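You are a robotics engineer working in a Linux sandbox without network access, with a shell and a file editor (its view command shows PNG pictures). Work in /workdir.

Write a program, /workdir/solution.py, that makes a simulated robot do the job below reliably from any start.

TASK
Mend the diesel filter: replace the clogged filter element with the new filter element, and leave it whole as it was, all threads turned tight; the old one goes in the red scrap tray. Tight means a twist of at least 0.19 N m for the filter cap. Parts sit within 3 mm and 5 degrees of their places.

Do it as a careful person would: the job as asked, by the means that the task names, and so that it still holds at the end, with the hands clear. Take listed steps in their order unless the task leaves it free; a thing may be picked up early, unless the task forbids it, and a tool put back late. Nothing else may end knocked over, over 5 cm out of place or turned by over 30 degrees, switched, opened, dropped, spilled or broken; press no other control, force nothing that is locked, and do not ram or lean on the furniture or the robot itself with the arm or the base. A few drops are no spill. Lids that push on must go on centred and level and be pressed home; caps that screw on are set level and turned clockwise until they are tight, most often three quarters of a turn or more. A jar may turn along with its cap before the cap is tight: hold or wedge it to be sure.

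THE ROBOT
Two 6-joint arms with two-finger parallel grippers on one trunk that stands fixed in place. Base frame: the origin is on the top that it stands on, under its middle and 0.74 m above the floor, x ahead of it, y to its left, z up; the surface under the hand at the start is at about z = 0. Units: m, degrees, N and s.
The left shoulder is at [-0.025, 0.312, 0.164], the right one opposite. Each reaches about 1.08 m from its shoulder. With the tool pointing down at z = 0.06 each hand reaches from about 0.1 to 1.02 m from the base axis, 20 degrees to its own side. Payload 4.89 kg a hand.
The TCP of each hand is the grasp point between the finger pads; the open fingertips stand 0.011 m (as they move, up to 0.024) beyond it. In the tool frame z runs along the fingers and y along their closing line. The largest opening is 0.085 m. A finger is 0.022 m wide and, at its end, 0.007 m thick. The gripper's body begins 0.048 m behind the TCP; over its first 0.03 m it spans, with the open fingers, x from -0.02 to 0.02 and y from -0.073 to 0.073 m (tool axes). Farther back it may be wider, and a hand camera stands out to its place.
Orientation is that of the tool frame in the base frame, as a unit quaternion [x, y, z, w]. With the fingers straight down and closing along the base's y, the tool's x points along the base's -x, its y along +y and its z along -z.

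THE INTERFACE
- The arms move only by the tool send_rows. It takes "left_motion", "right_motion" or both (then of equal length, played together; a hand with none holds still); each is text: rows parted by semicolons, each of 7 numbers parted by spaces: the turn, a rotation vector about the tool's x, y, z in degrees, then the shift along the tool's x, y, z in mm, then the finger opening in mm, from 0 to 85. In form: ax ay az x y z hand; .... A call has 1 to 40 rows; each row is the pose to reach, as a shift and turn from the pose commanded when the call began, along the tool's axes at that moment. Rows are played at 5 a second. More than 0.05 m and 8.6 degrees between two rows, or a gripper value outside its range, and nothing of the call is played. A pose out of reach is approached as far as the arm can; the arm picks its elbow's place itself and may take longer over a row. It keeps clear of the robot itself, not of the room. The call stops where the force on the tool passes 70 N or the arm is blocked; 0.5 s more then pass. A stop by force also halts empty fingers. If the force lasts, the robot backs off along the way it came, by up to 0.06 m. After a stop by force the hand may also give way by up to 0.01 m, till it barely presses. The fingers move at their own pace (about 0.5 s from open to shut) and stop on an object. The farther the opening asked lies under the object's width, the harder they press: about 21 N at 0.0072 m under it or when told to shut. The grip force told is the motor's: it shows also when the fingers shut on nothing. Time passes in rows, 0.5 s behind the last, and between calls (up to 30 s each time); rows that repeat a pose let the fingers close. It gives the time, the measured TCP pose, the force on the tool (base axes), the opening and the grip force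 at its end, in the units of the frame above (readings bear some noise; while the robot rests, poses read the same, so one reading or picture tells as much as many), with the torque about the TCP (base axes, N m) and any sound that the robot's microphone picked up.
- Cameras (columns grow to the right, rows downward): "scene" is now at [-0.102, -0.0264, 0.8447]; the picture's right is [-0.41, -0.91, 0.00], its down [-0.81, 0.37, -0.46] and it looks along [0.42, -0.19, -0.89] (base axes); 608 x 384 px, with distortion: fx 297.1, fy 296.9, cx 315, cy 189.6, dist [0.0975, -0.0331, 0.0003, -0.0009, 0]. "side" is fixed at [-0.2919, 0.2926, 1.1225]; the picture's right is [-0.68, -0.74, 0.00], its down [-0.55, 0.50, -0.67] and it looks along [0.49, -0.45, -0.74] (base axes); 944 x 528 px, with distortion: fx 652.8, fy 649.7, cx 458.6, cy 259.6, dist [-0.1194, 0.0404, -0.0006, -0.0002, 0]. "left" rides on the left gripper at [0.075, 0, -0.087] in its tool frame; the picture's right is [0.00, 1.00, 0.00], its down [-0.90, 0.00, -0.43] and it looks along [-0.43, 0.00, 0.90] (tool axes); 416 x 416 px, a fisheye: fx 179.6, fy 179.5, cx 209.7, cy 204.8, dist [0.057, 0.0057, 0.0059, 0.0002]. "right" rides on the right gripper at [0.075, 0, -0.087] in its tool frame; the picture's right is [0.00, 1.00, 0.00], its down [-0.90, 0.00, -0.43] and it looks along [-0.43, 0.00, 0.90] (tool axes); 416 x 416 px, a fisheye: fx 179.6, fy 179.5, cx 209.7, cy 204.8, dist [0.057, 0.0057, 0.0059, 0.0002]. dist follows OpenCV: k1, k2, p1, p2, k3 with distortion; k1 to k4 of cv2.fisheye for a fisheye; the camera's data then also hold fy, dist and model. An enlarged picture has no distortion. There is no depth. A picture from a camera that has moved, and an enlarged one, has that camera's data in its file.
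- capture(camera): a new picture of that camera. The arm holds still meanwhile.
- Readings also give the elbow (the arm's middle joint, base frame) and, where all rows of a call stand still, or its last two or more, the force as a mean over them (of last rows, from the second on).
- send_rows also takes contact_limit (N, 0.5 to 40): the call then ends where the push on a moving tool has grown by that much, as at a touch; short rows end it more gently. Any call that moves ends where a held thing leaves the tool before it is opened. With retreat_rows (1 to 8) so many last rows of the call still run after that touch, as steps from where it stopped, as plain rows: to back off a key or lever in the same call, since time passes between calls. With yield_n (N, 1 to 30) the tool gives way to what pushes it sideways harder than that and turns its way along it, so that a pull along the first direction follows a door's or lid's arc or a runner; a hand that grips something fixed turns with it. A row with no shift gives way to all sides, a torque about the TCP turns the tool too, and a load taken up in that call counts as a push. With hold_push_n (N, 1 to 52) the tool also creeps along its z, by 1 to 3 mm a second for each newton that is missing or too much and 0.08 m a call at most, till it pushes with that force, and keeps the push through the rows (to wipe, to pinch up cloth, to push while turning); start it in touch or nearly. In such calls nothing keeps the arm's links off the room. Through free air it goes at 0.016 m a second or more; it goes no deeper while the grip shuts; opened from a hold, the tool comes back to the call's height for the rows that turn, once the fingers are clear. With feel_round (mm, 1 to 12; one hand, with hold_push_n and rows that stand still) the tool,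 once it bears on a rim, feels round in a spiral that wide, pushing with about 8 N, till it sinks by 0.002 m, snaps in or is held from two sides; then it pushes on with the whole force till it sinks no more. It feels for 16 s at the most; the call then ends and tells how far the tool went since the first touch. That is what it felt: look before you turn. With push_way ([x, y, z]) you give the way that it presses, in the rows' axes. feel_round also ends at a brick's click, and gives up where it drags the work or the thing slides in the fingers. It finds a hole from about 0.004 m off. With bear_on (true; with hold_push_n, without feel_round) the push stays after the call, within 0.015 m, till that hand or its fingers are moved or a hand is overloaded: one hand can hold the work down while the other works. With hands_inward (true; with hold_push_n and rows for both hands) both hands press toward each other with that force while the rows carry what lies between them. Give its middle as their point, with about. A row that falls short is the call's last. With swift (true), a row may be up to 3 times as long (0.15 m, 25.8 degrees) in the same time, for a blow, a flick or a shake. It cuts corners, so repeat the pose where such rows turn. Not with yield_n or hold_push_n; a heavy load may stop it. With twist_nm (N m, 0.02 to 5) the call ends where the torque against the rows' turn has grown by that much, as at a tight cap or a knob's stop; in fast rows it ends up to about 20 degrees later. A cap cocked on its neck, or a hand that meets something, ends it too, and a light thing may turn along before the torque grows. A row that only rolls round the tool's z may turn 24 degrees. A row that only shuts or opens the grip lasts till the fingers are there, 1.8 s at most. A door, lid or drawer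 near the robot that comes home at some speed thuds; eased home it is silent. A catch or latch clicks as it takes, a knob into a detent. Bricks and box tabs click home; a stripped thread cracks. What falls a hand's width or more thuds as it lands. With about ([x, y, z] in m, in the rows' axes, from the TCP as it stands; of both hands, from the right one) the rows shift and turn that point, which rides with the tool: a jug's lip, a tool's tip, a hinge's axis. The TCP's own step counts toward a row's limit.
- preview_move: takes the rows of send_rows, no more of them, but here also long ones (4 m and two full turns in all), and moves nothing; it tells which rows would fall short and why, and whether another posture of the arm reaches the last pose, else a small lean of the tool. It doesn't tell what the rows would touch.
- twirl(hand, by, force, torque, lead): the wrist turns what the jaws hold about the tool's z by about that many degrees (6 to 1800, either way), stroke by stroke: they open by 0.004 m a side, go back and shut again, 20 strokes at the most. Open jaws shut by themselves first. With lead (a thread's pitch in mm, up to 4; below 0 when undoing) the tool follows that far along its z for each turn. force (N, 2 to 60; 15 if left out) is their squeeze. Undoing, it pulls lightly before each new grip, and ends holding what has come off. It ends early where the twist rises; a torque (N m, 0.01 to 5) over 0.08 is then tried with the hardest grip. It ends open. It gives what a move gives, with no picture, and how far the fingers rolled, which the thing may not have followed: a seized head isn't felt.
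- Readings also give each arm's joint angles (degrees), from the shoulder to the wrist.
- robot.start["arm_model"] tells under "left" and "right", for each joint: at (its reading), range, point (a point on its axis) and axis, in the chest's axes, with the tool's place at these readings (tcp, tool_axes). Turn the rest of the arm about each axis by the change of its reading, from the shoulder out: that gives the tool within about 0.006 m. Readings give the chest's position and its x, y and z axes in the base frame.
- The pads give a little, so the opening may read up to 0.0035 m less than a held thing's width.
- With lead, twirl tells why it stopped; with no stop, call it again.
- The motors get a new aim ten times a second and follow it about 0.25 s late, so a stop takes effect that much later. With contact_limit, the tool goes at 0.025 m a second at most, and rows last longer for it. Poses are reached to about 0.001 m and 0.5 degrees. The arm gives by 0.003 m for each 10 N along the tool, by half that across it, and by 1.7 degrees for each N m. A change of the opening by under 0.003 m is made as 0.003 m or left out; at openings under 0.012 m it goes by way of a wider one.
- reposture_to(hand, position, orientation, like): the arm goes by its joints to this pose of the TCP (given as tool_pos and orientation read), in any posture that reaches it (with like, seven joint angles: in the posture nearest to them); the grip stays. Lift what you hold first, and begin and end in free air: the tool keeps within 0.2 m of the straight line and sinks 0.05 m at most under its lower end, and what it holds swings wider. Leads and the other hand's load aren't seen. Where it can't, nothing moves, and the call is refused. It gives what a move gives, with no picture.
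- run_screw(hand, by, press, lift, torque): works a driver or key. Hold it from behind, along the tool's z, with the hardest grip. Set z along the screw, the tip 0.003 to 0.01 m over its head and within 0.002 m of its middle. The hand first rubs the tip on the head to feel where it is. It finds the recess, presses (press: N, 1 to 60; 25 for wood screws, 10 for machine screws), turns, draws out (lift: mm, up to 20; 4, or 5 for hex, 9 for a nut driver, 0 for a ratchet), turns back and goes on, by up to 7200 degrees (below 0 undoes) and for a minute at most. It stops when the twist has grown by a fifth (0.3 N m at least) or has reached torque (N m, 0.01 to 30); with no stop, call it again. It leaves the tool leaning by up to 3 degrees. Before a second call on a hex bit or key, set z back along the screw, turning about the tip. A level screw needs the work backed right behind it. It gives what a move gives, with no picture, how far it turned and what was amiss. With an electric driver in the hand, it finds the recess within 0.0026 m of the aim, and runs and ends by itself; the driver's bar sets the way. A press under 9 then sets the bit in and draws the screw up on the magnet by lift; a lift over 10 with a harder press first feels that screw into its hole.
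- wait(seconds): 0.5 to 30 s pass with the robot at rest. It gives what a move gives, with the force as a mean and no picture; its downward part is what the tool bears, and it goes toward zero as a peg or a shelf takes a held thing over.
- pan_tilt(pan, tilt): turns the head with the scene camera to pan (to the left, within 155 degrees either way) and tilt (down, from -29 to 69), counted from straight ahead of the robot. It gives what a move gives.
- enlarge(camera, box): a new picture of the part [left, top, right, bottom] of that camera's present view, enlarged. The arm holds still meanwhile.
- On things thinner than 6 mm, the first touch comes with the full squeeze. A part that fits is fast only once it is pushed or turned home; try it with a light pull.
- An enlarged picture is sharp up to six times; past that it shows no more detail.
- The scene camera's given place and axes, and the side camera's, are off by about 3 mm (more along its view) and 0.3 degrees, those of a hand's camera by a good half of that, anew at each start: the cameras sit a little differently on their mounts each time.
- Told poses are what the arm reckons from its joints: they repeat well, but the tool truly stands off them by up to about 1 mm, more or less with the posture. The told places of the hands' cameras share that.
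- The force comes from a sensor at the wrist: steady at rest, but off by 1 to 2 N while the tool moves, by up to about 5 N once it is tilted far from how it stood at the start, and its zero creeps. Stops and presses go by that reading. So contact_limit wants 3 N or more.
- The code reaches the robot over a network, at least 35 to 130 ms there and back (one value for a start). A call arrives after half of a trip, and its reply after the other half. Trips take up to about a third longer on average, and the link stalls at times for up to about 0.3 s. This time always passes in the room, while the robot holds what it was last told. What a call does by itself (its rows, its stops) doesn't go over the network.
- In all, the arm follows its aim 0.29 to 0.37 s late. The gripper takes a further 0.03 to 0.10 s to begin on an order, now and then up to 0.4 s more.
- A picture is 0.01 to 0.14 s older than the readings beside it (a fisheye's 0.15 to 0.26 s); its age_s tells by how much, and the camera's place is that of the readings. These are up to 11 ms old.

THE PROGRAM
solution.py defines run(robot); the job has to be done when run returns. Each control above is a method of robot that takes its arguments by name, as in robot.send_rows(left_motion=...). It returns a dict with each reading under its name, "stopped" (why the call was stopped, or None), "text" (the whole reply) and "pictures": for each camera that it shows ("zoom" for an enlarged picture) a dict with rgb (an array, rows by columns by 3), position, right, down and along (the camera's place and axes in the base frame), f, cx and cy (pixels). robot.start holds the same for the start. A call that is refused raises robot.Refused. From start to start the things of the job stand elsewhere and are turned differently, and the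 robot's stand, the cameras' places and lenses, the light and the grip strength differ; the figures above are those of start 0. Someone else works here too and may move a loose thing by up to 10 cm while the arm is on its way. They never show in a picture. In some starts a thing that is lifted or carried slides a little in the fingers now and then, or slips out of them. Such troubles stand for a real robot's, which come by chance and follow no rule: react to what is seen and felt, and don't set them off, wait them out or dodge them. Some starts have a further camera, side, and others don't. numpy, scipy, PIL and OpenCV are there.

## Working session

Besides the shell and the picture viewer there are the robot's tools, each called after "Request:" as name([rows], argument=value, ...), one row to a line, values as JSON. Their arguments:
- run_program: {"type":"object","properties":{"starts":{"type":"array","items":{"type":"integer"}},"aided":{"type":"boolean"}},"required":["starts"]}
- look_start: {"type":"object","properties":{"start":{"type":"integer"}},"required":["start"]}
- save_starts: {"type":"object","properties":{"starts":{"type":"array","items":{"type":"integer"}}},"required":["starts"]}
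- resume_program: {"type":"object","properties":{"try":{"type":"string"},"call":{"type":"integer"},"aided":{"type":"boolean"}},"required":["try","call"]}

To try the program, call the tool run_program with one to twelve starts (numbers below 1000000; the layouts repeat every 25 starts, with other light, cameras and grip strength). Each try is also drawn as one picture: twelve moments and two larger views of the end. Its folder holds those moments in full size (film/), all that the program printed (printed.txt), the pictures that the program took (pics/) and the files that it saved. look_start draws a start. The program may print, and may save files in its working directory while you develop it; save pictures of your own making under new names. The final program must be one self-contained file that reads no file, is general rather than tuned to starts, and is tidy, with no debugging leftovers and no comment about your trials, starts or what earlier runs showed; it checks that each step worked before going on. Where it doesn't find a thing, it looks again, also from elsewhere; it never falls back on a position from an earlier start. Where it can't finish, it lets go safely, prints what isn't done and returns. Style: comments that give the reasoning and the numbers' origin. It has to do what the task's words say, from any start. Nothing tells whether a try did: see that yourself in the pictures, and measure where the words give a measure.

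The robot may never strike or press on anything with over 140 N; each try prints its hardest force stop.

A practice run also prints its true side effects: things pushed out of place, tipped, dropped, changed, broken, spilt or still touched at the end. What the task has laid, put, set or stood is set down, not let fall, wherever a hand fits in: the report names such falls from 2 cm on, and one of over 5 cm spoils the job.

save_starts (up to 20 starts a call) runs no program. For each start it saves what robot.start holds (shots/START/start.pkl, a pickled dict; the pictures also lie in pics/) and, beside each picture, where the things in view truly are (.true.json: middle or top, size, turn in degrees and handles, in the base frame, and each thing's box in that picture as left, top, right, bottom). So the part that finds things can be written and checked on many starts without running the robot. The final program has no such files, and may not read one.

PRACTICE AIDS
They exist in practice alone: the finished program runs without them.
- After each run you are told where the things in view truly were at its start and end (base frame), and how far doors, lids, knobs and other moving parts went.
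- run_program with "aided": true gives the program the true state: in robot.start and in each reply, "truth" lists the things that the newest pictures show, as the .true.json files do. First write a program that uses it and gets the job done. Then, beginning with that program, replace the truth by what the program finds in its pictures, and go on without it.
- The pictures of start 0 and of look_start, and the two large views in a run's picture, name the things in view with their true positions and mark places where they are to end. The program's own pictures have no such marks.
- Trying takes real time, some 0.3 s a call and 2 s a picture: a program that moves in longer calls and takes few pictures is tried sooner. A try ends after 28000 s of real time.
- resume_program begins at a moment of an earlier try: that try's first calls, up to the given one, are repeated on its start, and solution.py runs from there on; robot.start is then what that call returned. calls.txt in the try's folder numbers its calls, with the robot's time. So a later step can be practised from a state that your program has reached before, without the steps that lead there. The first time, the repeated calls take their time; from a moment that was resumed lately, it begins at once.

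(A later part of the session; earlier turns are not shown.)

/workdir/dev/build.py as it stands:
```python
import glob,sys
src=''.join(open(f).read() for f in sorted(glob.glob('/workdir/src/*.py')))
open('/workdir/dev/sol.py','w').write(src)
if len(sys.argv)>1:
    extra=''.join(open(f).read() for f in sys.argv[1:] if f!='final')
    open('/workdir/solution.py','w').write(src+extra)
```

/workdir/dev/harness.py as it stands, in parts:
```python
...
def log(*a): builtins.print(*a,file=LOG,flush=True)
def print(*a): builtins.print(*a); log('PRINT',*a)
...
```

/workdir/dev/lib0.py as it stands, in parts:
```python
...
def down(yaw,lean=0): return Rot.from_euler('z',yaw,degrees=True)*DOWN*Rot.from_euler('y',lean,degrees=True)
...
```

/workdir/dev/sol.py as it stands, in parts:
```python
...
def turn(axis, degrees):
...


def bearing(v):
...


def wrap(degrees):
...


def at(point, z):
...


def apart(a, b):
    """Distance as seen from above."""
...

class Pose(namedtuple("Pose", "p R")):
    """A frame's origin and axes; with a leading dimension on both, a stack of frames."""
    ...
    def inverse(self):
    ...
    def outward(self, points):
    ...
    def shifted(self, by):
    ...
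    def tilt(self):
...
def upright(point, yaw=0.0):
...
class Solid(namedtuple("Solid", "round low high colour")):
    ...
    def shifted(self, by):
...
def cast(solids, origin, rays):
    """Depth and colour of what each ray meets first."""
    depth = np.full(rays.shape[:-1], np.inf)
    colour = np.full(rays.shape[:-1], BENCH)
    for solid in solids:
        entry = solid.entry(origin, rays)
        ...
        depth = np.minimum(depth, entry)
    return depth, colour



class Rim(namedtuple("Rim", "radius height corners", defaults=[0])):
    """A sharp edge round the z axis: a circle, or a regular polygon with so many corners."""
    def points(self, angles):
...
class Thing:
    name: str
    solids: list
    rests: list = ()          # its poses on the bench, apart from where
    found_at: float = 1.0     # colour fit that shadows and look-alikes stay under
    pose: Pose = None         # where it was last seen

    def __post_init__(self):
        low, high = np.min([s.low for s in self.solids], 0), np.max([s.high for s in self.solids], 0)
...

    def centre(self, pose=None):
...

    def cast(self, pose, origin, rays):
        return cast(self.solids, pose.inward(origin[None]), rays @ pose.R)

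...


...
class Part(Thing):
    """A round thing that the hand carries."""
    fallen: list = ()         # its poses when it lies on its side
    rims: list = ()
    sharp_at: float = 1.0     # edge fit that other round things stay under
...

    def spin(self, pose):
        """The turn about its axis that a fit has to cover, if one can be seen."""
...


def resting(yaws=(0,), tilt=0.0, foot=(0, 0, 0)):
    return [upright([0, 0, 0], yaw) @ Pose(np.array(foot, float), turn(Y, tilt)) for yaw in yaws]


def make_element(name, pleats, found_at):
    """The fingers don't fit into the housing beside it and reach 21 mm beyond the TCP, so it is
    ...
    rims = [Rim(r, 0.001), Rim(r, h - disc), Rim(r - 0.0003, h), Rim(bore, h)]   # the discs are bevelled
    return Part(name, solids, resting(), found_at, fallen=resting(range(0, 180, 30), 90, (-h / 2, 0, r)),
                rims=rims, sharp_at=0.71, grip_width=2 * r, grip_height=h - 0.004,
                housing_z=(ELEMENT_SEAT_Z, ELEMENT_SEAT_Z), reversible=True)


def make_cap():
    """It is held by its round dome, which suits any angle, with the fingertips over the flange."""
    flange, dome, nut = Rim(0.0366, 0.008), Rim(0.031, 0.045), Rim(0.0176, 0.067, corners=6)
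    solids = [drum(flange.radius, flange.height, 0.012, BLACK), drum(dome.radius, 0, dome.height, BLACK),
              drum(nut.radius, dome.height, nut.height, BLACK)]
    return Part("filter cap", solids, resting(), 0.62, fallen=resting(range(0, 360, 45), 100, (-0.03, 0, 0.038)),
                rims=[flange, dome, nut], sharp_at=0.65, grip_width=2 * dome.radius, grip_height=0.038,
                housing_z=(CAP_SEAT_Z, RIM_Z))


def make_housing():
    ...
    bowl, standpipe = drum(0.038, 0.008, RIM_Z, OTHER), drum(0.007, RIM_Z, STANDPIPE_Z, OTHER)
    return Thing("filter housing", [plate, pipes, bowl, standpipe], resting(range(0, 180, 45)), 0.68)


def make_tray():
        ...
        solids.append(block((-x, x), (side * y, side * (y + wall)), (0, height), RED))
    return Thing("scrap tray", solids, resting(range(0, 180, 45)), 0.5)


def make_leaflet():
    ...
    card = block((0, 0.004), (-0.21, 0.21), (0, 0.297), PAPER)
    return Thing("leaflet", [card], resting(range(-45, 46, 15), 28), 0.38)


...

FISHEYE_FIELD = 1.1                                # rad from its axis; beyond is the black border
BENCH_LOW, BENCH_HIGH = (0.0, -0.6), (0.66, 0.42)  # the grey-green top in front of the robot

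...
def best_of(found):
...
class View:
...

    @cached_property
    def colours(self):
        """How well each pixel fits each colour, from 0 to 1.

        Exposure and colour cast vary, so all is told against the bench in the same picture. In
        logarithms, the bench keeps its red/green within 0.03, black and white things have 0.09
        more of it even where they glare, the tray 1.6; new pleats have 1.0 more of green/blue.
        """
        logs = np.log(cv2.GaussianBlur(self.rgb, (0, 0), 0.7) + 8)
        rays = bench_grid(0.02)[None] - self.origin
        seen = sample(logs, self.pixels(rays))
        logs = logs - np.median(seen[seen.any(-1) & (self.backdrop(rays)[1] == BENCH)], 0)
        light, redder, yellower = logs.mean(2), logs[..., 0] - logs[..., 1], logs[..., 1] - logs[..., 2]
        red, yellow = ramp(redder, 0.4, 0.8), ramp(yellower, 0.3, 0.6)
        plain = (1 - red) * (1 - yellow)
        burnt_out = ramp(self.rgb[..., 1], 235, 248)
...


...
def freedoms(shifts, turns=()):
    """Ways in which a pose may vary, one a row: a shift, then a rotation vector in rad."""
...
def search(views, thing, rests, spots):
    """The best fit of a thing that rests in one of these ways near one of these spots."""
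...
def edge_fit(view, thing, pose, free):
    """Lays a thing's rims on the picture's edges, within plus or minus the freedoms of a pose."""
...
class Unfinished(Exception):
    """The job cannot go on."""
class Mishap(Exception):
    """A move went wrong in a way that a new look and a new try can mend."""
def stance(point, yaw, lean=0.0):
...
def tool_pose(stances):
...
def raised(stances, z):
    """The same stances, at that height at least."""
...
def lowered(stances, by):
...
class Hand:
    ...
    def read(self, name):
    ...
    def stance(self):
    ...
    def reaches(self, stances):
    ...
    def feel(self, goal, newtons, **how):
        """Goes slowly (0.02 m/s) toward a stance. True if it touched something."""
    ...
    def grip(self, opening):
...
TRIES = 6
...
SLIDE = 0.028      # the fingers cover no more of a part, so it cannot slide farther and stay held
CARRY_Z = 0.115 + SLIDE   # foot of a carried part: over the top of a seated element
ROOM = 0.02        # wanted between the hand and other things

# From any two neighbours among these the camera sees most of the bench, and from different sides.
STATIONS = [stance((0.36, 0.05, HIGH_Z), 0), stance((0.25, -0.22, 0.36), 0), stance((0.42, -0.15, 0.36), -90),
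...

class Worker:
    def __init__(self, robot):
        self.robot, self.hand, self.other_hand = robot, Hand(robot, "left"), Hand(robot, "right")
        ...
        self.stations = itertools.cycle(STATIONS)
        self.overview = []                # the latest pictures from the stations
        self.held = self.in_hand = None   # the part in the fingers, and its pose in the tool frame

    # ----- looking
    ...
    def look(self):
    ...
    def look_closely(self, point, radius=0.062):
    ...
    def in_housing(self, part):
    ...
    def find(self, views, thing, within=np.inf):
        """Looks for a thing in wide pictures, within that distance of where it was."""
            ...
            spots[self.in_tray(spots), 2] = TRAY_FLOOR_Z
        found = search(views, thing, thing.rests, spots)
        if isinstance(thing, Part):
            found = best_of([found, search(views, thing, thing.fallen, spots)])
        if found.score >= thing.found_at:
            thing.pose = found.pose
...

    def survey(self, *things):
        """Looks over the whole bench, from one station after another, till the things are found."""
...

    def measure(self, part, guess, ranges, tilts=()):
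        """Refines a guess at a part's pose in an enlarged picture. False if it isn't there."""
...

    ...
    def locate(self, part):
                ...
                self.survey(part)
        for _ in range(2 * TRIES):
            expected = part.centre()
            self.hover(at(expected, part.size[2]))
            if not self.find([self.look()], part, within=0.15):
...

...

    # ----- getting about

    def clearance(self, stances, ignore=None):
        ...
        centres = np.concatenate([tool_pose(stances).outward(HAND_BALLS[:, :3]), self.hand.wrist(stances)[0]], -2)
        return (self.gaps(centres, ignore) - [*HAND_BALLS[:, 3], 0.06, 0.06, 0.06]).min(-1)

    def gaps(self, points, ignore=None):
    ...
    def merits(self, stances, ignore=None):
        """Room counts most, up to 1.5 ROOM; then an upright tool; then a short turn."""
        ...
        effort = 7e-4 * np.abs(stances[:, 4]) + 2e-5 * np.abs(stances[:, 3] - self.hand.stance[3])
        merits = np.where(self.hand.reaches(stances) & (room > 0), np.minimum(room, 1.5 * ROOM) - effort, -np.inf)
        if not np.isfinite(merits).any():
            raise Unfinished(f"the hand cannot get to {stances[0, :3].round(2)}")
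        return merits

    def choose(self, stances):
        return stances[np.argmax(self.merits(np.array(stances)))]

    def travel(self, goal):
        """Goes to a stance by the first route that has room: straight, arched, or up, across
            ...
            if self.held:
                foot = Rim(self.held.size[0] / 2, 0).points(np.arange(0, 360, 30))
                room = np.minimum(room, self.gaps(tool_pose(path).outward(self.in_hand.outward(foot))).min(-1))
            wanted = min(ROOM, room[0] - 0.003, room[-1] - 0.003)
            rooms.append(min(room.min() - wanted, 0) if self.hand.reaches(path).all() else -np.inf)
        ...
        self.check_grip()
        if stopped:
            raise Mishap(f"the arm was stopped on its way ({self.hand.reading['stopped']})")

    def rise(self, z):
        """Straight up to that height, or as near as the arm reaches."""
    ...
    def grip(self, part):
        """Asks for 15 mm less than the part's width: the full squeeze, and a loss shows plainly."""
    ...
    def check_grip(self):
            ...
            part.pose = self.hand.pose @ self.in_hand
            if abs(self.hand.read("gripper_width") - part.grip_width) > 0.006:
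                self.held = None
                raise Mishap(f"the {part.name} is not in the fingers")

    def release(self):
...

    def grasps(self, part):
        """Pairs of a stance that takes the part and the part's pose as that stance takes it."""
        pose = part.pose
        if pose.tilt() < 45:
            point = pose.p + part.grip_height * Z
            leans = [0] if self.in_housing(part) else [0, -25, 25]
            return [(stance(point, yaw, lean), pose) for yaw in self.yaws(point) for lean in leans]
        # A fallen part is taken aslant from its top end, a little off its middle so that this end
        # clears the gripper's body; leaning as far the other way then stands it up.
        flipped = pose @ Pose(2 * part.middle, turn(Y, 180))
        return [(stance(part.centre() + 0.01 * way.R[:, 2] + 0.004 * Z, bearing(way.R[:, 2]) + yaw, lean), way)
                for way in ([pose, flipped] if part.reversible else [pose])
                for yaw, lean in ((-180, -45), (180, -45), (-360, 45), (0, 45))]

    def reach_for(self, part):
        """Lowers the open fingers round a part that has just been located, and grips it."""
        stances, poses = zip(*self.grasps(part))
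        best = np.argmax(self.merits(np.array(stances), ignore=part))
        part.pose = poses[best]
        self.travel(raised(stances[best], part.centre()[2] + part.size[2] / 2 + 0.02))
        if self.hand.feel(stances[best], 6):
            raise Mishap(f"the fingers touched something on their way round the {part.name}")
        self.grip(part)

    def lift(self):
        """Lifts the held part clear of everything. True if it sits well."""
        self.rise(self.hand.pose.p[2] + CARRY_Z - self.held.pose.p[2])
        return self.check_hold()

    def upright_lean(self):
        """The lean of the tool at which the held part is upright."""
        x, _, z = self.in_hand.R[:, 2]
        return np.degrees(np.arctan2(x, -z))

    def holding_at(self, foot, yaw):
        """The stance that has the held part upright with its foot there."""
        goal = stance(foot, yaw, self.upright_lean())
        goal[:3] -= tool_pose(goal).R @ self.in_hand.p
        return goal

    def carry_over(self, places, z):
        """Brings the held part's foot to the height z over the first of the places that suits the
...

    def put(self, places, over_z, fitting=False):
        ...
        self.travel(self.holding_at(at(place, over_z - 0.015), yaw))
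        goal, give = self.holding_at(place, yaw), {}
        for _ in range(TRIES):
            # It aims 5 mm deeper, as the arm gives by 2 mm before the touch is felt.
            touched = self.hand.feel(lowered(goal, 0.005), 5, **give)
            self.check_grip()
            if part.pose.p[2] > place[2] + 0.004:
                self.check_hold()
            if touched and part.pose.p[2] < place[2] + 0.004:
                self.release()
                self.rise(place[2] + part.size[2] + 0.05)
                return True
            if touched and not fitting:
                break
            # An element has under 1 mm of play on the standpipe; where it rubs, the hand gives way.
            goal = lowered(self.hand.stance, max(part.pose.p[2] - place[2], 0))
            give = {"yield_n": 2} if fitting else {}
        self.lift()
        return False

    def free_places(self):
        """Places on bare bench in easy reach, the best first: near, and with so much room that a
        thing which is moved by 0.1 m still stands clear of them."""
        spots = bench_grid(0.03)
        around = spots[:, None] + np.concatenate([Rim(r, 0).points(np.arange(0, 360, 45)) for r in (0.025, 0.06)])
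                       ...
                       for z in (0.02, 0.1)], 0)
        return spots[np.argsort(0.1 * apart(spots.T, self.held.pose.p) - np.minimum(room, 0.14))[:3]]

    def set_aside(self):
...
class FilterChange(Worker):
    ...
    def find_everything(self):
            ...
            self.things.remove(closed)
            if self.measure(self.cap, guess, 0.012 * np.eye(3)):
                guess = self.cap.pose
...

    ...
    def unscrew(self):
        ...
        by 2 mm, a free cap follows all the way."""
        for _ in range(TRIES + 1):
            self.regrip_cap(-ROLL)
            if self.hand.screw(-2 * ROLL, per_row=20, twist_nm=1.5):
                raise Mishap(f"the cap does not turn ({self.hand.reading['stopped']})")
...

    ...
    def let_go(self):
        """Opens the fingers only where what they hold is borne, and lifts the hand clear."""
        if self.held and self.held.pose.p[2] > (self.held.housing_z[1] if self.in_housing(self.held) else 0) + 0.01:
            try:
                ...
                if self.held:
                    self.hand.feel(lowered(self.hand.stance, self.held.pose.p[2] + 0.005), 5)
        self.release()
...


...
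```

```bash
kill -- -$(cat /tmp/bash_jobs.1000/d67c4afe3ee5/pid); cd /workdir/dev && sed -i 's/^with mp.Pool(2) as p: O=.*/print(len(R),flush=True); t0=time.time(); job(0); print(time.time()-t0,flush=True); O=sum(map(job,range(0,len(R),int(sys.argv[1]))),[])/' r6.py && export OMP_NUM_THREADS=1 OPENBLAS_NUM_THREADS=1 && time timeout 500 python3 r6.py 8
```

```text
210
9.185729026794434
case 0 27 narrow bad 0 wide bad 1 [(0, np.int64(0)), (0.01, np.int64(0)), (0.02, np.int64(0)), (0.04, np.int64(0))]
case 1 27 narrow bad 0 wide bad 0 [(0, np.int64(0)), (0.01, np.int64(0)), (0.02, np.int64(0)), (0.04, np.int64(0))]
case 2 27 narrow bad 4 wide bad 1 [(0, np.int64(0)), (0.01, np.int64(0)), (0.02, np.int64(0)), (0.04, np.int64(0))]
('017_start14', 129, 'filter cap', 2) [[0.1, 0.37, 0.87, 0.78, 0.64], [0.33, -0.47, 1.45, 1.93, 0.63]]
('017_start36', 42, 'filter cap', 2) [[-1.35, -0.54, 1.17, 6.79, 0.54], [1.73, -1.18, -1.13, 1.29, 0.61]]
real	2m49.113s
user	2m45.921s
sys	0m4.476s
```

View /workdir/start0/pics/000_side.png

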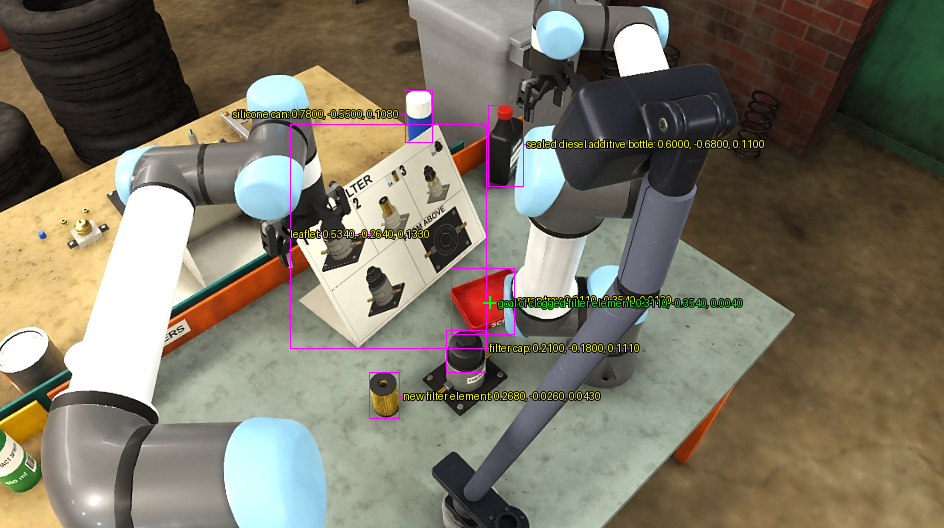

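```bash
cd /workdir && python3 - <<'EOF'
import re
def sub(f,a,b):
    s=open(f).read(); assert s.count(a)==1,(f,a,s.count(a)); open(f,'w').write(s.replace(a,b))
A,B,C,D,E,F=['src/'+n+'.py' for n in 'a_geometry b_things c_vision d_hand e_bench f_job'.split()]
sub(A,"    return depth, colour\n\n\n\nclass Rim","    return depth, colour\n\n\nclass Rim")

# ---- things
sub(B,'''    rests: list = ()          # its poses on the bench, apart from where
    found_at: float = 1.0     # colour fit that shadows and look-alikes stay under
''','''    found_at: float = 1.0     # colour fit that shadows and look-alikes stay under
    yaws: range = ()          # the turns from which a search for it starts
    tilts: tuple = (0,)       # of its z axis, for each way in which it can rest
''')
sub(B,'''    def cast(self, pose, origin, rays):
''','''    def rests(self, tilt):
        return [Pose(np.zeros(3), turn(Z, yaw) @ turn(Y, tilt)) for yaw in self.yaws]

    def cast(self, pose, origin, rays):
''')
sub(B,'''    fallen: list = ()         # its poses when it lies on its side
''','')
sub(B,'''    def spin(self, pose):''','''    @cached_property
    def hull(self):
        return np.concatenate([Rim(solid.high[0], end[2]).points(np.arange(0, 360, 20))
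                               for solid in self.solids for end in (solid.low, solid.high)])

    def place(self, pose=None):
        """The point under its centre that is level with its lowest point."""
        pose = pose or self.pose
        return at(self.centre(pose), pose.outward(self.hull)[:, 2].min())

    def rests(self, tilt):
        poses = [pose.shifted(-self.place(pose)) for pose in super().rests(tilt)]
        return poses if tilt % 180 else poses[:1]

    def spin(self, pose):''')
sub(B,'''def resting(yaws=(0,), tilt=0.0, foot=(0, 0, 0)):
    return [upright([0, 0, 0], yaw) @ Pose(np.array(foot, float), turn(Y, tilt)) for yaw in yaws]


''','')
sub(B,'''    return Part(name, solids, resting(), found_at, fallen=resting(range(0, 180, 30), 90, (-h / 2, 0, r)),
''','''    return Part(name, solids, found_at, range(0, 180, 30), tilts=(0, 90),
''')
sub(B,'''    """It is held by its round dome, which suits any angle, with the fingertips over the flange."""
''','''    """It is held by its round dome, which suits any angle, with the fingertips over the flange.
    Fallen, it rests on flange and dome, on dome and nut, or on the nut alone."""
''')
sub(B,'''    return Part("filter cap", solids, resting(), 0.62, fallen=resting(range(0, 360, 45), 100, (-0.03, 0, 0.038)),
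''','''    return Part("filter cap", solids, 0.62, range(0, 360, 45), tilts=(0, 100, 123, 180),
''')
sub(B,"resting(range(0, 180, 45)), 0.68)","0.68, range(0, 180, 45))")
sub(B,"resting(range(0, 180, 45)), 0.5)","0.5, range(0, 180, 45))")
sub(B,"resting(range(-45, 46, 15), 28), 0.38)","0.38, range(-45, 46, 15), tilts=(28,))")
sub(C,"(0.0, -0.6), (0.66, 0.42)  #","(-0.04, -0.6), (0.66, 0.42)  #")
sub(C,"FISHEYE_FIELD = 1.1                                #","FISHEYE_FIELD = 1.1                                  #")

# ---- worker
sub(E,'''ROOM = 0.02        # wanted between the hand and other things
''','''ROOM = 0.02        # wanted between the hand and other things
LEANS = (-45, -30, -8, 0, 8, 30, 45, 60)   # any farther, and camera or wrist come too near the bench
''')
sub(E,'''        self.overview = []                # the latest pictures from the stations
''','''        self.overview = []                # the latest pictures from the stations
        self.barred = []                  # stances that the arm turned out not to reach
''')
sub(E,'''        found = search(views, thing, thing.rests, spots)
        if isinstance(thing, Part):
            found = best_of([found, search(views, thing, thing.fallen, spots)])
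''','''        found = best_of(search(views, thing, thing.rests(tilt), spots) for tilt in thing.tilts)
''')
s=open(E).read()
i=s.index("    def measure("); j=s.index("    # ----- getting about")
s=s[:i]+'''    def measure(self, part, guess, *ranges):
        """Refines a guess at a part's pose in an enlarged picture; each range is a pair of shifts
        and turns to search. False if the part isn't there."""
        view = self.look_closely(part.centre(guess))
        found = best_of(edge_fit(view, part, guess, freedoms(shifts, [*turns, *part.spin(guess)]))
                        for shifts, turns in ranges)
        there = found.score >= part.sharp_at and np.linalg.norm(part.centre(found.pose) - part.centre(guess)) < 0.025
        if there:
            part.pose = found.pose
        return there

    def hover(self, point, turned=0):
        """Brings the open hand 0.05 m over a point, from where the camera sees what is under it;
        if asked, turned by so much at least."""
        yaws = [yaw for yaw in self.yaws(point) if abs(wrap(yaw - self.hand.stance[3])) >= turned]
        stances = np.array([stance(point + 0.05 * Z, yaw, lean) for yaw in yaws for lean in LEANS])
        self.travel(stances[np.argmax(self.merits(stances))])

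    def locate(self, part):
        """Goes over a part and measures where it is now, wherever it has been moved or has fallen."""
        axis = self.housing.pose.p
        if apart(part.centre(), axis) < 0.05:
            self.hover(at(axis, part.housing_z[1] + part.size[2]))
            guess = upright(at(axis, np.mean(part.housing_z)))
            if self.measure(part, guess, (np.diag([0.004, 0.004, 0.008]), [])):
                return
            if not self.find([self.look()], part, within=0.2):
                self.survey(part)
        for _ in range(2 * TRIES):
            expected = part.centre()
            self.hover(at(expected, part.size[2]))
            view = self.look()
            if not self.find([view], part, within=0.15):
                self.survey(part)
                continue
            moved = apart(part.centre(), expected)
            if moved < 0.015 and part.pose.tilt() < 45 and self.measure(part, part.pose, ([0.008 * X, 0.008 * Y], [])):
                return
            if moved < 0.004:   # it has fallen and has stopped rolling; a second side tells how it lies
                self.hover(at(expected, part.size[2]), turned=60)
                if self.find([view, self.look()], part, within=0.03) and apart(part.centre(), expected) < 0.015:
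                    return
        raise Unfinished(f"the {part.name} could not be located")

    def check_hold(self):
        """Sees how the part sits in the fingers now: it can slide down between the pads and swing
        about their closing line. True if it sits well enough to be fitted to the housing."""
        part, tool = self.held, self.hand.pose
        x, y = np.cross(tool.R[:, 1], Z), tool.R[:, 1]
        # Mostly it has hardly swung, and a narrow search is surer to find that than a wide one.
        ranges = [([0.01 * swing * x, 0.001 * y, 0.6 * SLIDE * Z], [0.3 * swing * y]) for swing in (0.15, 1)]
        if not self.measure(part, part.pose.shifted(-SLIDE / 3 * Z), *ranges):
            return False
        seen = tool.inverse() @ part.pose
        self.in_hand = Pose(seen.p * (1, 0, 1), seen.R)   # the fingers centre it better than the camera
        part.pose = tool @ self.in_hand
        slide = self.in_hand.inverse().p[2] - part.grip_height
        return slide < SLIDE / 2 and abs(upright_lean(self.in_hand)) < STRAIGHT

'''+s[j:]
open(E,'w').write(s)
sub(E,'''class Worker:
''','''def upright_lean(in_hand):
    """The lean of the tool at which a part that is held in this way is upright."""
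    x, _, z = in_hand.R[:, 2]
    return np.degrees(np.arctan2(x, -z))


def setting(part, in_hand):
    """The lean at which to set a part down, and its tilt then. From 20 degrees either part tips
    onto its foot; if the hand cannot turn it so far, it is laid down for a better grip."""
    upright_at = upright_lean(in_hand)
    wanted = wrap(upright_at + np.outer(part.tilts, (-1, 1)).ravel())
    leans = np.clip(wanted, min(LEANS), max(LEANS))
    lean = leans[np.argmin(np.maximum(np.abs(leans - wanted), 20))]
    return lean, abs(wrap(lean - upright_at))


class Worker:
''')
sub(E,'''LEANS = (''','''STRAIGHT = 10      # leaning more than this, a fingertip would meet the housing's mouth
LEANS = (''')
sub(E,"0.06, 0.06, 0.06]).min(-1)","0.05, 0.05, 0.05]).min(-1)")
sub(E,'''        merits = np.where(self.hand.reaches(stances) & (room > 0), np.minimum(room, 1.5 * ROOM) - effort, -np.inf)
        if not np.isfinite(merits).any():
            raise Unfinished(f"the hand cannot get to {stances[0, :3].round(2)}")
        return merits

    def choose(self, stances):
        return stances[np.argmax(self.merits(np.array(stances)))]
''','''        possible = self.hand.reaches(stances) & (room > 0)
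        for barred in self.barred:
            possible &= np.any(np.abs(stances - barred) > (0.02, 0.02, 0.15, 35, 20), -1)
        if not possible.any():
            raise Unfinished(f"the hand cannot get to {stances[0, :3].round(2)}")
        return np.where(possible, np.minimum(room, 1.5 * ROOM) - effort, -np.inf)
''')
sub(E,'''                foot = Rim(self.held.size[0] / 2, 0).points(np.arange(0, 360, 30))
                room = np.minimum(room, self.gaps(tool_pose(path).outward(self.in_hand.outward(foot))).min(-1))
''','''                load = tool_pose(path).outward(self.in_hand.outward(self.held.hull))
                room = np.minimum(room, self.gaps(load).min(-1))
''')
sub(E,'''        if stopped:
            raise Mishap(f"the arm was stopped on its way ({self.hand.reading['stopped']})")
''','''        if stopped or np.any(np.abs(self.hand.stance - goal) > (0.005, 0.005, 0.005, 3, 3)):
            self.barred.append(goal)
            raise Mishap(f"the arm did not arrive ({self.hand.reading['stopped'] or 'it fell short'})")
''')
sub(E,'''            if abs(self.hand.read("gripper_width") - part.grip_width) > 0.006:
                self.held = None
''','''            if not part.grip_width - 0.006 < self.hand.read("gripper_width") < part.size[0] + 0.004:
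                self.held = None
                ground = part.housing_z[0] if self.in_housing(part) else 0
                part.pose = part.pose.shifted((ground - part.place()[2]) * Z)   # where to look first
''')
s=open(E).read()
i=s.index("    def grasps("); j=s.index("    def carry_over(")
s=s[:i]+'''    def grasps(self, part):
        """Pairs of a stance that takes the part and the part's pose as that stance takes it."""
        pose = part.pose
        if pose.tilt() < 45:
            point = pose.p + part.grip_height * Z
            leans = [0] if self.in_housing(part) else LEANS
            return [(stance(point, yaw, lean), pose) for yaw in self.yaws(point) for lean in leans]
        # A fallen part is taken across its axis. The TCP is a little toward its top end, which then
        # clears the gripper's body, and a little short of the axis, so the fingertips clear the bench.
        grasps = []
        for way in [pose, pose @ Pose(2 * part.middle, turn(Y, 180))] if part.reversible else [pose]:
            axis = way.R[:, 2]
            yaws = self.yaws(pose.p) if way.tilt() > 170 else bearing(axis) + np.arange(-360, 361, 180)
            for yaw, lean in itertools.product(yaws, LEANS):
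                grasp = stance(part.centre() + 0.007 * axis, yaw, lean)
                grasp[:3] -= 0.006 * tool_pose(grasp).R[:, 2]
                grasps.append((grasp, way))
        return grasps

    def reach_for(self, part):
        """Lowers the open fingers round a part that has just been located, and grips it. A grip
        counts less if the part cannot be fitted with it, and less again if it cannot be stood up."""
        stances, poses = zip(*self.grasps(part))
        holds = [tool_pose(grasp).inverse() @ pose for grasp, pose in zip(stances, poses)]
        costs = [ROOM * (abs(upright_lean(hold)) > STRAIGHT) + 1e-3 * setting(part, hold)[1] for hold in holds]
        best = np.argmax(self.merits(np.array(stances), ignore=part) - costs)
        part.pose = poses[best]
        self.travel(raised(stances[best], part.centre()[2] + part.radius + 0.015))
        if self.hand.feel(stances[best], 6):
            raise Mishap(f"the fingers touched something on their way round the {part.name}")
        self.grip(part)

    def lift(self):
        """Lifts the held part clear of everything. True if it sits well."""
        self.rise(self.hand.pose.p[2] + CARRY_Z - self.held.place()[2])
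        return self.check_hold()

    def holding_at(self, place, yaw):
        """The stance that has the held part at that place, as it is to be set down."""
        goal = stance((0, 0, 0), yaw, setting(self.held, self.in_hand)[0])
        goal[:3] = place - self.held.place(tool_pose(goal) @ self.in_hand)
        return goal

'''+s[j:]
i=s.index("        goal, give = self.holding_at(place, yaw), {}"); j=s.index("        self.lift()\n        return False")
s=s[:i]+'''        goal, give = self.holding_at(place, yaw), {}
        down_z = place[2] + (0.004 if fitting else 0.012)   # all that could be in the way is higher
        for _ in range(TRIES):
            # It aims 5 mm deeper, as the arm gives by 2 mm before the touch is felt.
            touched = self.hand.feel(lowered(goal, 0.005), 5, **give)
            self.check_grip()
            if part.place()[2] > down_z:
                self.check_hold()
            if touched and part.place()[2] < down_z:
                self.release()
                self.rise(place[2] + part.size[2] + 0.05)
                return True
            if touched and not fitting:
                break
            # An element has under 1 mm of play on the standpipe; where it rubs, the hand gives way.
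            goal = lowered(self.hand.stance, max(part.place()[2] - place[2], 0))
            give = {"yield_n": 2} if fitting else {}
'''+s[j:]
open(E,'w').write(s)
sub(E,'''        """Places on bare bench in easy reach, the best first: near, and with so much room that a
        thing which is moved by 0.1 m still stands clear of them."""
''','''        """Places on bare bench in easy reach, the best first: with so much room that a thing which
        is moved by 0.1 m still stands clear, well out from the robot and the bench's edge, and near."""
''')
sub(E,'''        return spots[np.argsort(0.1 * apart(spots.T, self.held.pose.p) - np.minimum(room, 0.14))[:3]]
''','''        merits = np.minimum(room, 0.14) + 0.5 * np.minimum(spots[:, 0], 0.3) - 0.1 * apart(spots.T, self.held.pose.p)
        return spots[np.argsort(-merits)[:3]]
''')
sub(F,"self.measure(self.cap, guess, 0.012 * np.eye(3))","self.measure(self.cap, guess, (0.012 * np.eye(3), []))")
sub(F,'''        for _ in range(TRIES + 1):
            try:
                if step():''','''        for _ in range(2 * TRIES):
            try:
                if step():''')
sub(F,"if self.held and self.held.pose.p[2] > (","if self.held and self.held.place()[2] > (")
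sub(F,"lowered(self.hand.stance, self.held.pose.p[2] + 0.005)","lowered(self.hand.stance, self.held.place()[2] + 0.005)")
EOF
python3 dev/build.py dev/harness.py && python3 -c "
import sys; sys.path.insert(0,'dev')
from sol import *
c=make_cap()
for t in c.tilts: print(t,len(c.rests(t)),c.centre(c.rests(t)[0]))
e=make_element('e',1,.5)
for t in e.tilts: print(t,len(e.rests(t)),e.centre(e.rests(t)[0]))
"
```

```text
0 1 [0.     0.     0.0335]
100 8 [0.         0.         0.03252599]
123 8 [0.         0.         0.03300601]
180 1 [0.     0.     0.0335]
0 1 [0.     0.     0.0425]
90 6 [0.    0.    0.025]
```

Request:
run_program(starts=[30,1,13,14,38,27], aided=true)

```text
start 30: the program ran to its end; ended at 344 s after 179 calls; force stops 0; side effects: none; picture: runs/022_start30/film.png
truly, at the start (base frame, m): new filter element middle [0.089, -0.033, 0.043], turned -173.0 degrees; filter cap middle [0.31, -0.08, 0.111], turned -90.0 degrees; red scrap tray top [0.209, -0.284, 0.004], turned -82.0 degrees; leaflet middle [0.598, -0.06, 0.133], turned -100.0 degrees; sealed diesel additive bottle middle [0.7, -0.58, 0.11], turned -70.0 degrees; scrap tray middle [0.209, -0.284, 0.013], turned -82.0 degrees
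truly, at the end (base frame, m): new filter element middle [0.311, -0.08, 0.073], turned 180.0 degrees; filter cap middle [0.31, -0.08, 0.111], turned 29.0 degrees; clogged filter element middle [0.209, -0.291, 0.047], turned -108.0 degrees; red scrap tray top [0.209, -0.284, 0.004], turned -82.0 degrees; leaflet middle [0.598, -0.06, 0.133], turned -100.0 degrees
Trying again: the new element is not in the fingers.
The cap is home, tightened with 0.58 N m.
The filter is mended.

start 1: the program ran to its end; ended at 336 s after 188 calls; force stops 0; side effects: none; picture: runs/022_start1/film.png
truly, at the start (base frame, m): new filter element middle [0.249, 0.074, 0.043], turned -17.0 degrees; filter cap middle [0.31, -0.08, 0.111], turned -90.0 degrees; red scrap tray top [0.424, -0.291, 0.004], turned -100.0 degrees; leaflet middle [0.617, -0.003, 0.133], turned -88.0 degrees; scrap tray middle [0.424, -0.291, 0.013], turned -100.0 degrees; sealed diesel additive bottle middle [0.7, -0.58, 0.11], turned -70.0 degrees; silicone can middle [0.88, -0.45, 0.108], turned 69.0 degrees
truly, at the end (base frame, m): new filter element middle [0.309, -0.08, 0.073], turned -22.0 degrees; filter cap middle [0.31, -0.08, 0.111], turned 22.0 degrees; clogged filter element middle [0.425, -0.292, 0.047], turned -94.0 degrees; red scrap tray top [0.424, -0.291, 0.004], turned -100.0 degrees; leaflet middle [0.617, -0.003, 0.133], turned -88.0 degrees
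Trying again: the new element is not in the fingers.
Trying again: the new element is not in the fingers.
The cap is home, tightened with 0.50 N m.
The filter is mended.

start 13: the program ran to its end; ended at 314 s after 161 calls; force stops 0; side effects: none; picture: runs/022_start13/film.png
truly, at the start (base frame, m): new filter element middle [0.125, -0.093, 0.043], turned -161.0 degrees; filter cap middle [0.31, -0.08, 0.111], turned -90.0 degrees; red scrap tray top [0.4, -0.31, 0.004], turned -100.0 degrees; scrap tray middle [0.4, -0.31, 0.013], turned -100.0 degrees; leaflet middle [0.638, -0.172, 0.133], turned -94.0 degrees; sealed diesel additive bottle middle [0.7, -0.58, 0.11], turned -70.0 degrees
truly, at the end (base frame, m): new filter element middle [0.31, -0.08, 0.073], turned -164.0 degrees; filter cap middle [0.31, -0.08, 0.111], turned 22.0 degrees; clogged filter element middle [0.399, -0.315, 0.047], turned -97.0 degrees; red scrap tray top [0.4, -0.31, 0.004], turned -100.0 degrees
The cap is home, tightened with 0.46 N m.
The filter is mended.

start 14: the program ran to its end; ended at 315 s after 156 calls; force stops 0; side effects: none; picture: runs/022_start14/film.png
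truly, at the start (base frame, m): new filter element middle [0.298, -0.009, 0.043], turned 109.0 degrees; filter cap middle [0.31, -0.18, 0.111], turned -90.0 degrees; red scrap tray top [0.168, -0.27, 0.004], turned -65.0 degrees; sealed diesel additive bottle middle [0.7, -0.68, 0.11], turned -70.0 degrees; leaflet middle [0.526, -0.269, 0.133], turned -99.0 degrees; silicone can middle [0.88, -0.55, 0.108], turned 69.0 degrees
truly, at the end (base frame, m): new filter element middle [0.309, -0.181, 0.073], turned 109.0 degrees; filter cap middle [0.31, -0.18, 0.111], turned 29.0 degrees; clogged filter element middle [0.178, -0.252, 0.047], turned -104.0 degrees; red scrap tray top [0.168, -0.27, 0.004], turned -65.0 degrees
The cap is home, tightened with 0.51 N m.
The filter is mended.

start 38: the program ran to its end; ended at 316 s after 161 calls; force stops 0; side effects: none; picture: runs/022_start38/film.png
truly, at the start (base frame, m): new filter element middle [0.125, -0.093, 0.043], turned -161.0 degrees; filter cap middle [0.31, -0.08, 0.111], turned -90.0 degrees; red scrap tray top [0.4, -0.31, 0.004], turned -100.0 degrees; sealed diesel additive bottle middle [0.7, -0.58, 0.11], turned -70.0 degrees; leaflet middle [0.638, -0.172, 0.133], turned -94.0 degrees; scrap tray middle [0.4, -0.31, 0.013], turned -100.0 degrees
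truly, at the end (base frame, m): new filter element middle [0.31, -0.08, 0.073], turned -162.0 degrees; filter cap middle [0.31, -0.08, 0.111], turned 30.0 degrees; clogged filter element middle [0.4, -0.314, 0.047], turned -96.0 degrees; red scrap tray top [0.4, -0.31, 0.004], turned -100.0 degrees
The cap is home, tightened with 0.54 N m.
The filter is mended.

start 27: the program ran to its end; ended at 353 s after 176 calls; force stops 0; side effects: none; picture: runs/022_start27/film.png
truly, at the start (base frame, m): new filter element middle [0.227, -0.024, 0.043], turned -21.0 degrees; filter cap middle [0.31, -0.18, 0.111], turned -90.0 degrees; red scrap tray top [0.301, -0.402, 0.004], turned -58.0 degrees; sealed diesel additive bottle middle [0.7, -0.68, 0.11], turned -70.0 degrees; scrap tray middle [0.301, -0.402, 0.013], turned -58.0 degrees; leaflet middle [0.588, -0.252, 0.133], turned -71.0 degrees
truly, at the end (base frame, m): new filter element middle [0.31, -0.181, 0.073], turned -23.0 degrees; filter cap middle [0.31, -0.18, 0.111], turned 37.0 degrees; clogged filter element middle [0.301, -0.406, 0.047], turned -105.0 degrees; red scrap tray top [0.301, -0.402, 0.004], turned -58.0 degrees
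Trying again: the clogged element is not in the fingers.
Trying again: the filter cap is not in the fingers.
The cap is home, tightened with 0.56 N m.
The filter is mended.
```

```bash
cd /workdir && cat > dev/x3.py <<'EOF'

# injected drops: the fingers open for a moment part-way through one call
def HOOK(spy):
    rng=np.random.default_rng(int(spy.start['pictures']['left']['rgb'].sum())%100000+SEED)
    pat=PATS[rng.integers(len(PATS))]; state={'done':False}; log('INJECT plan',pat)
    def hook(name,kw,w):
        if state['done'] or name!='send_rows' or pat not in w: return
        rows=[r.split() for r in kw['left_motion'].split(';')]
        k=max(1,int(len(rows)*rng.uniform(0.3,0.9))); rows=rows[:k]; last=list(rows[-1]); w0=last[6]
        if TILT and 'travel' in pat:
            a=rng.uniform(0,2*np.pi); R0=Rotation.from_rotvec(np.array(last[:3],float),degrees=True); n=rng.integers(0,5)
            extra=[[*map(str,(R0*Rotation.from_rotvec([7*j*np.cos(a),7*j*np.sin(a),0],degrees=True)).as_rotvec(degrees=True).round(3)),*last[3:]] for j in range(n+1)]
        else: extra=[last]
        rows+=extra+[extra[-1][:6]+['85']]*5+extra[::-1]+[last]*4
        state['done']=True; print('INJECTED in',pat)
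        return {**kw,'left_motion':'; '.join(' '.join(r) for r in rows[:40])}
    return hook
EOF
cat > dev/p.py <<'EOF'

SEED=0; TILT=True
PATS=['take_off_cap/lift/rise','take_off_cap/set_aside/put/carry_over/travel','screw_on_cap/fit/put/carry_over/travel','take_off_cap/set_aside/put/travel']
EOF
python3 dev/build.py dev/harness.py dev/x3.py dev/p.py
```

```text
(no output)
```

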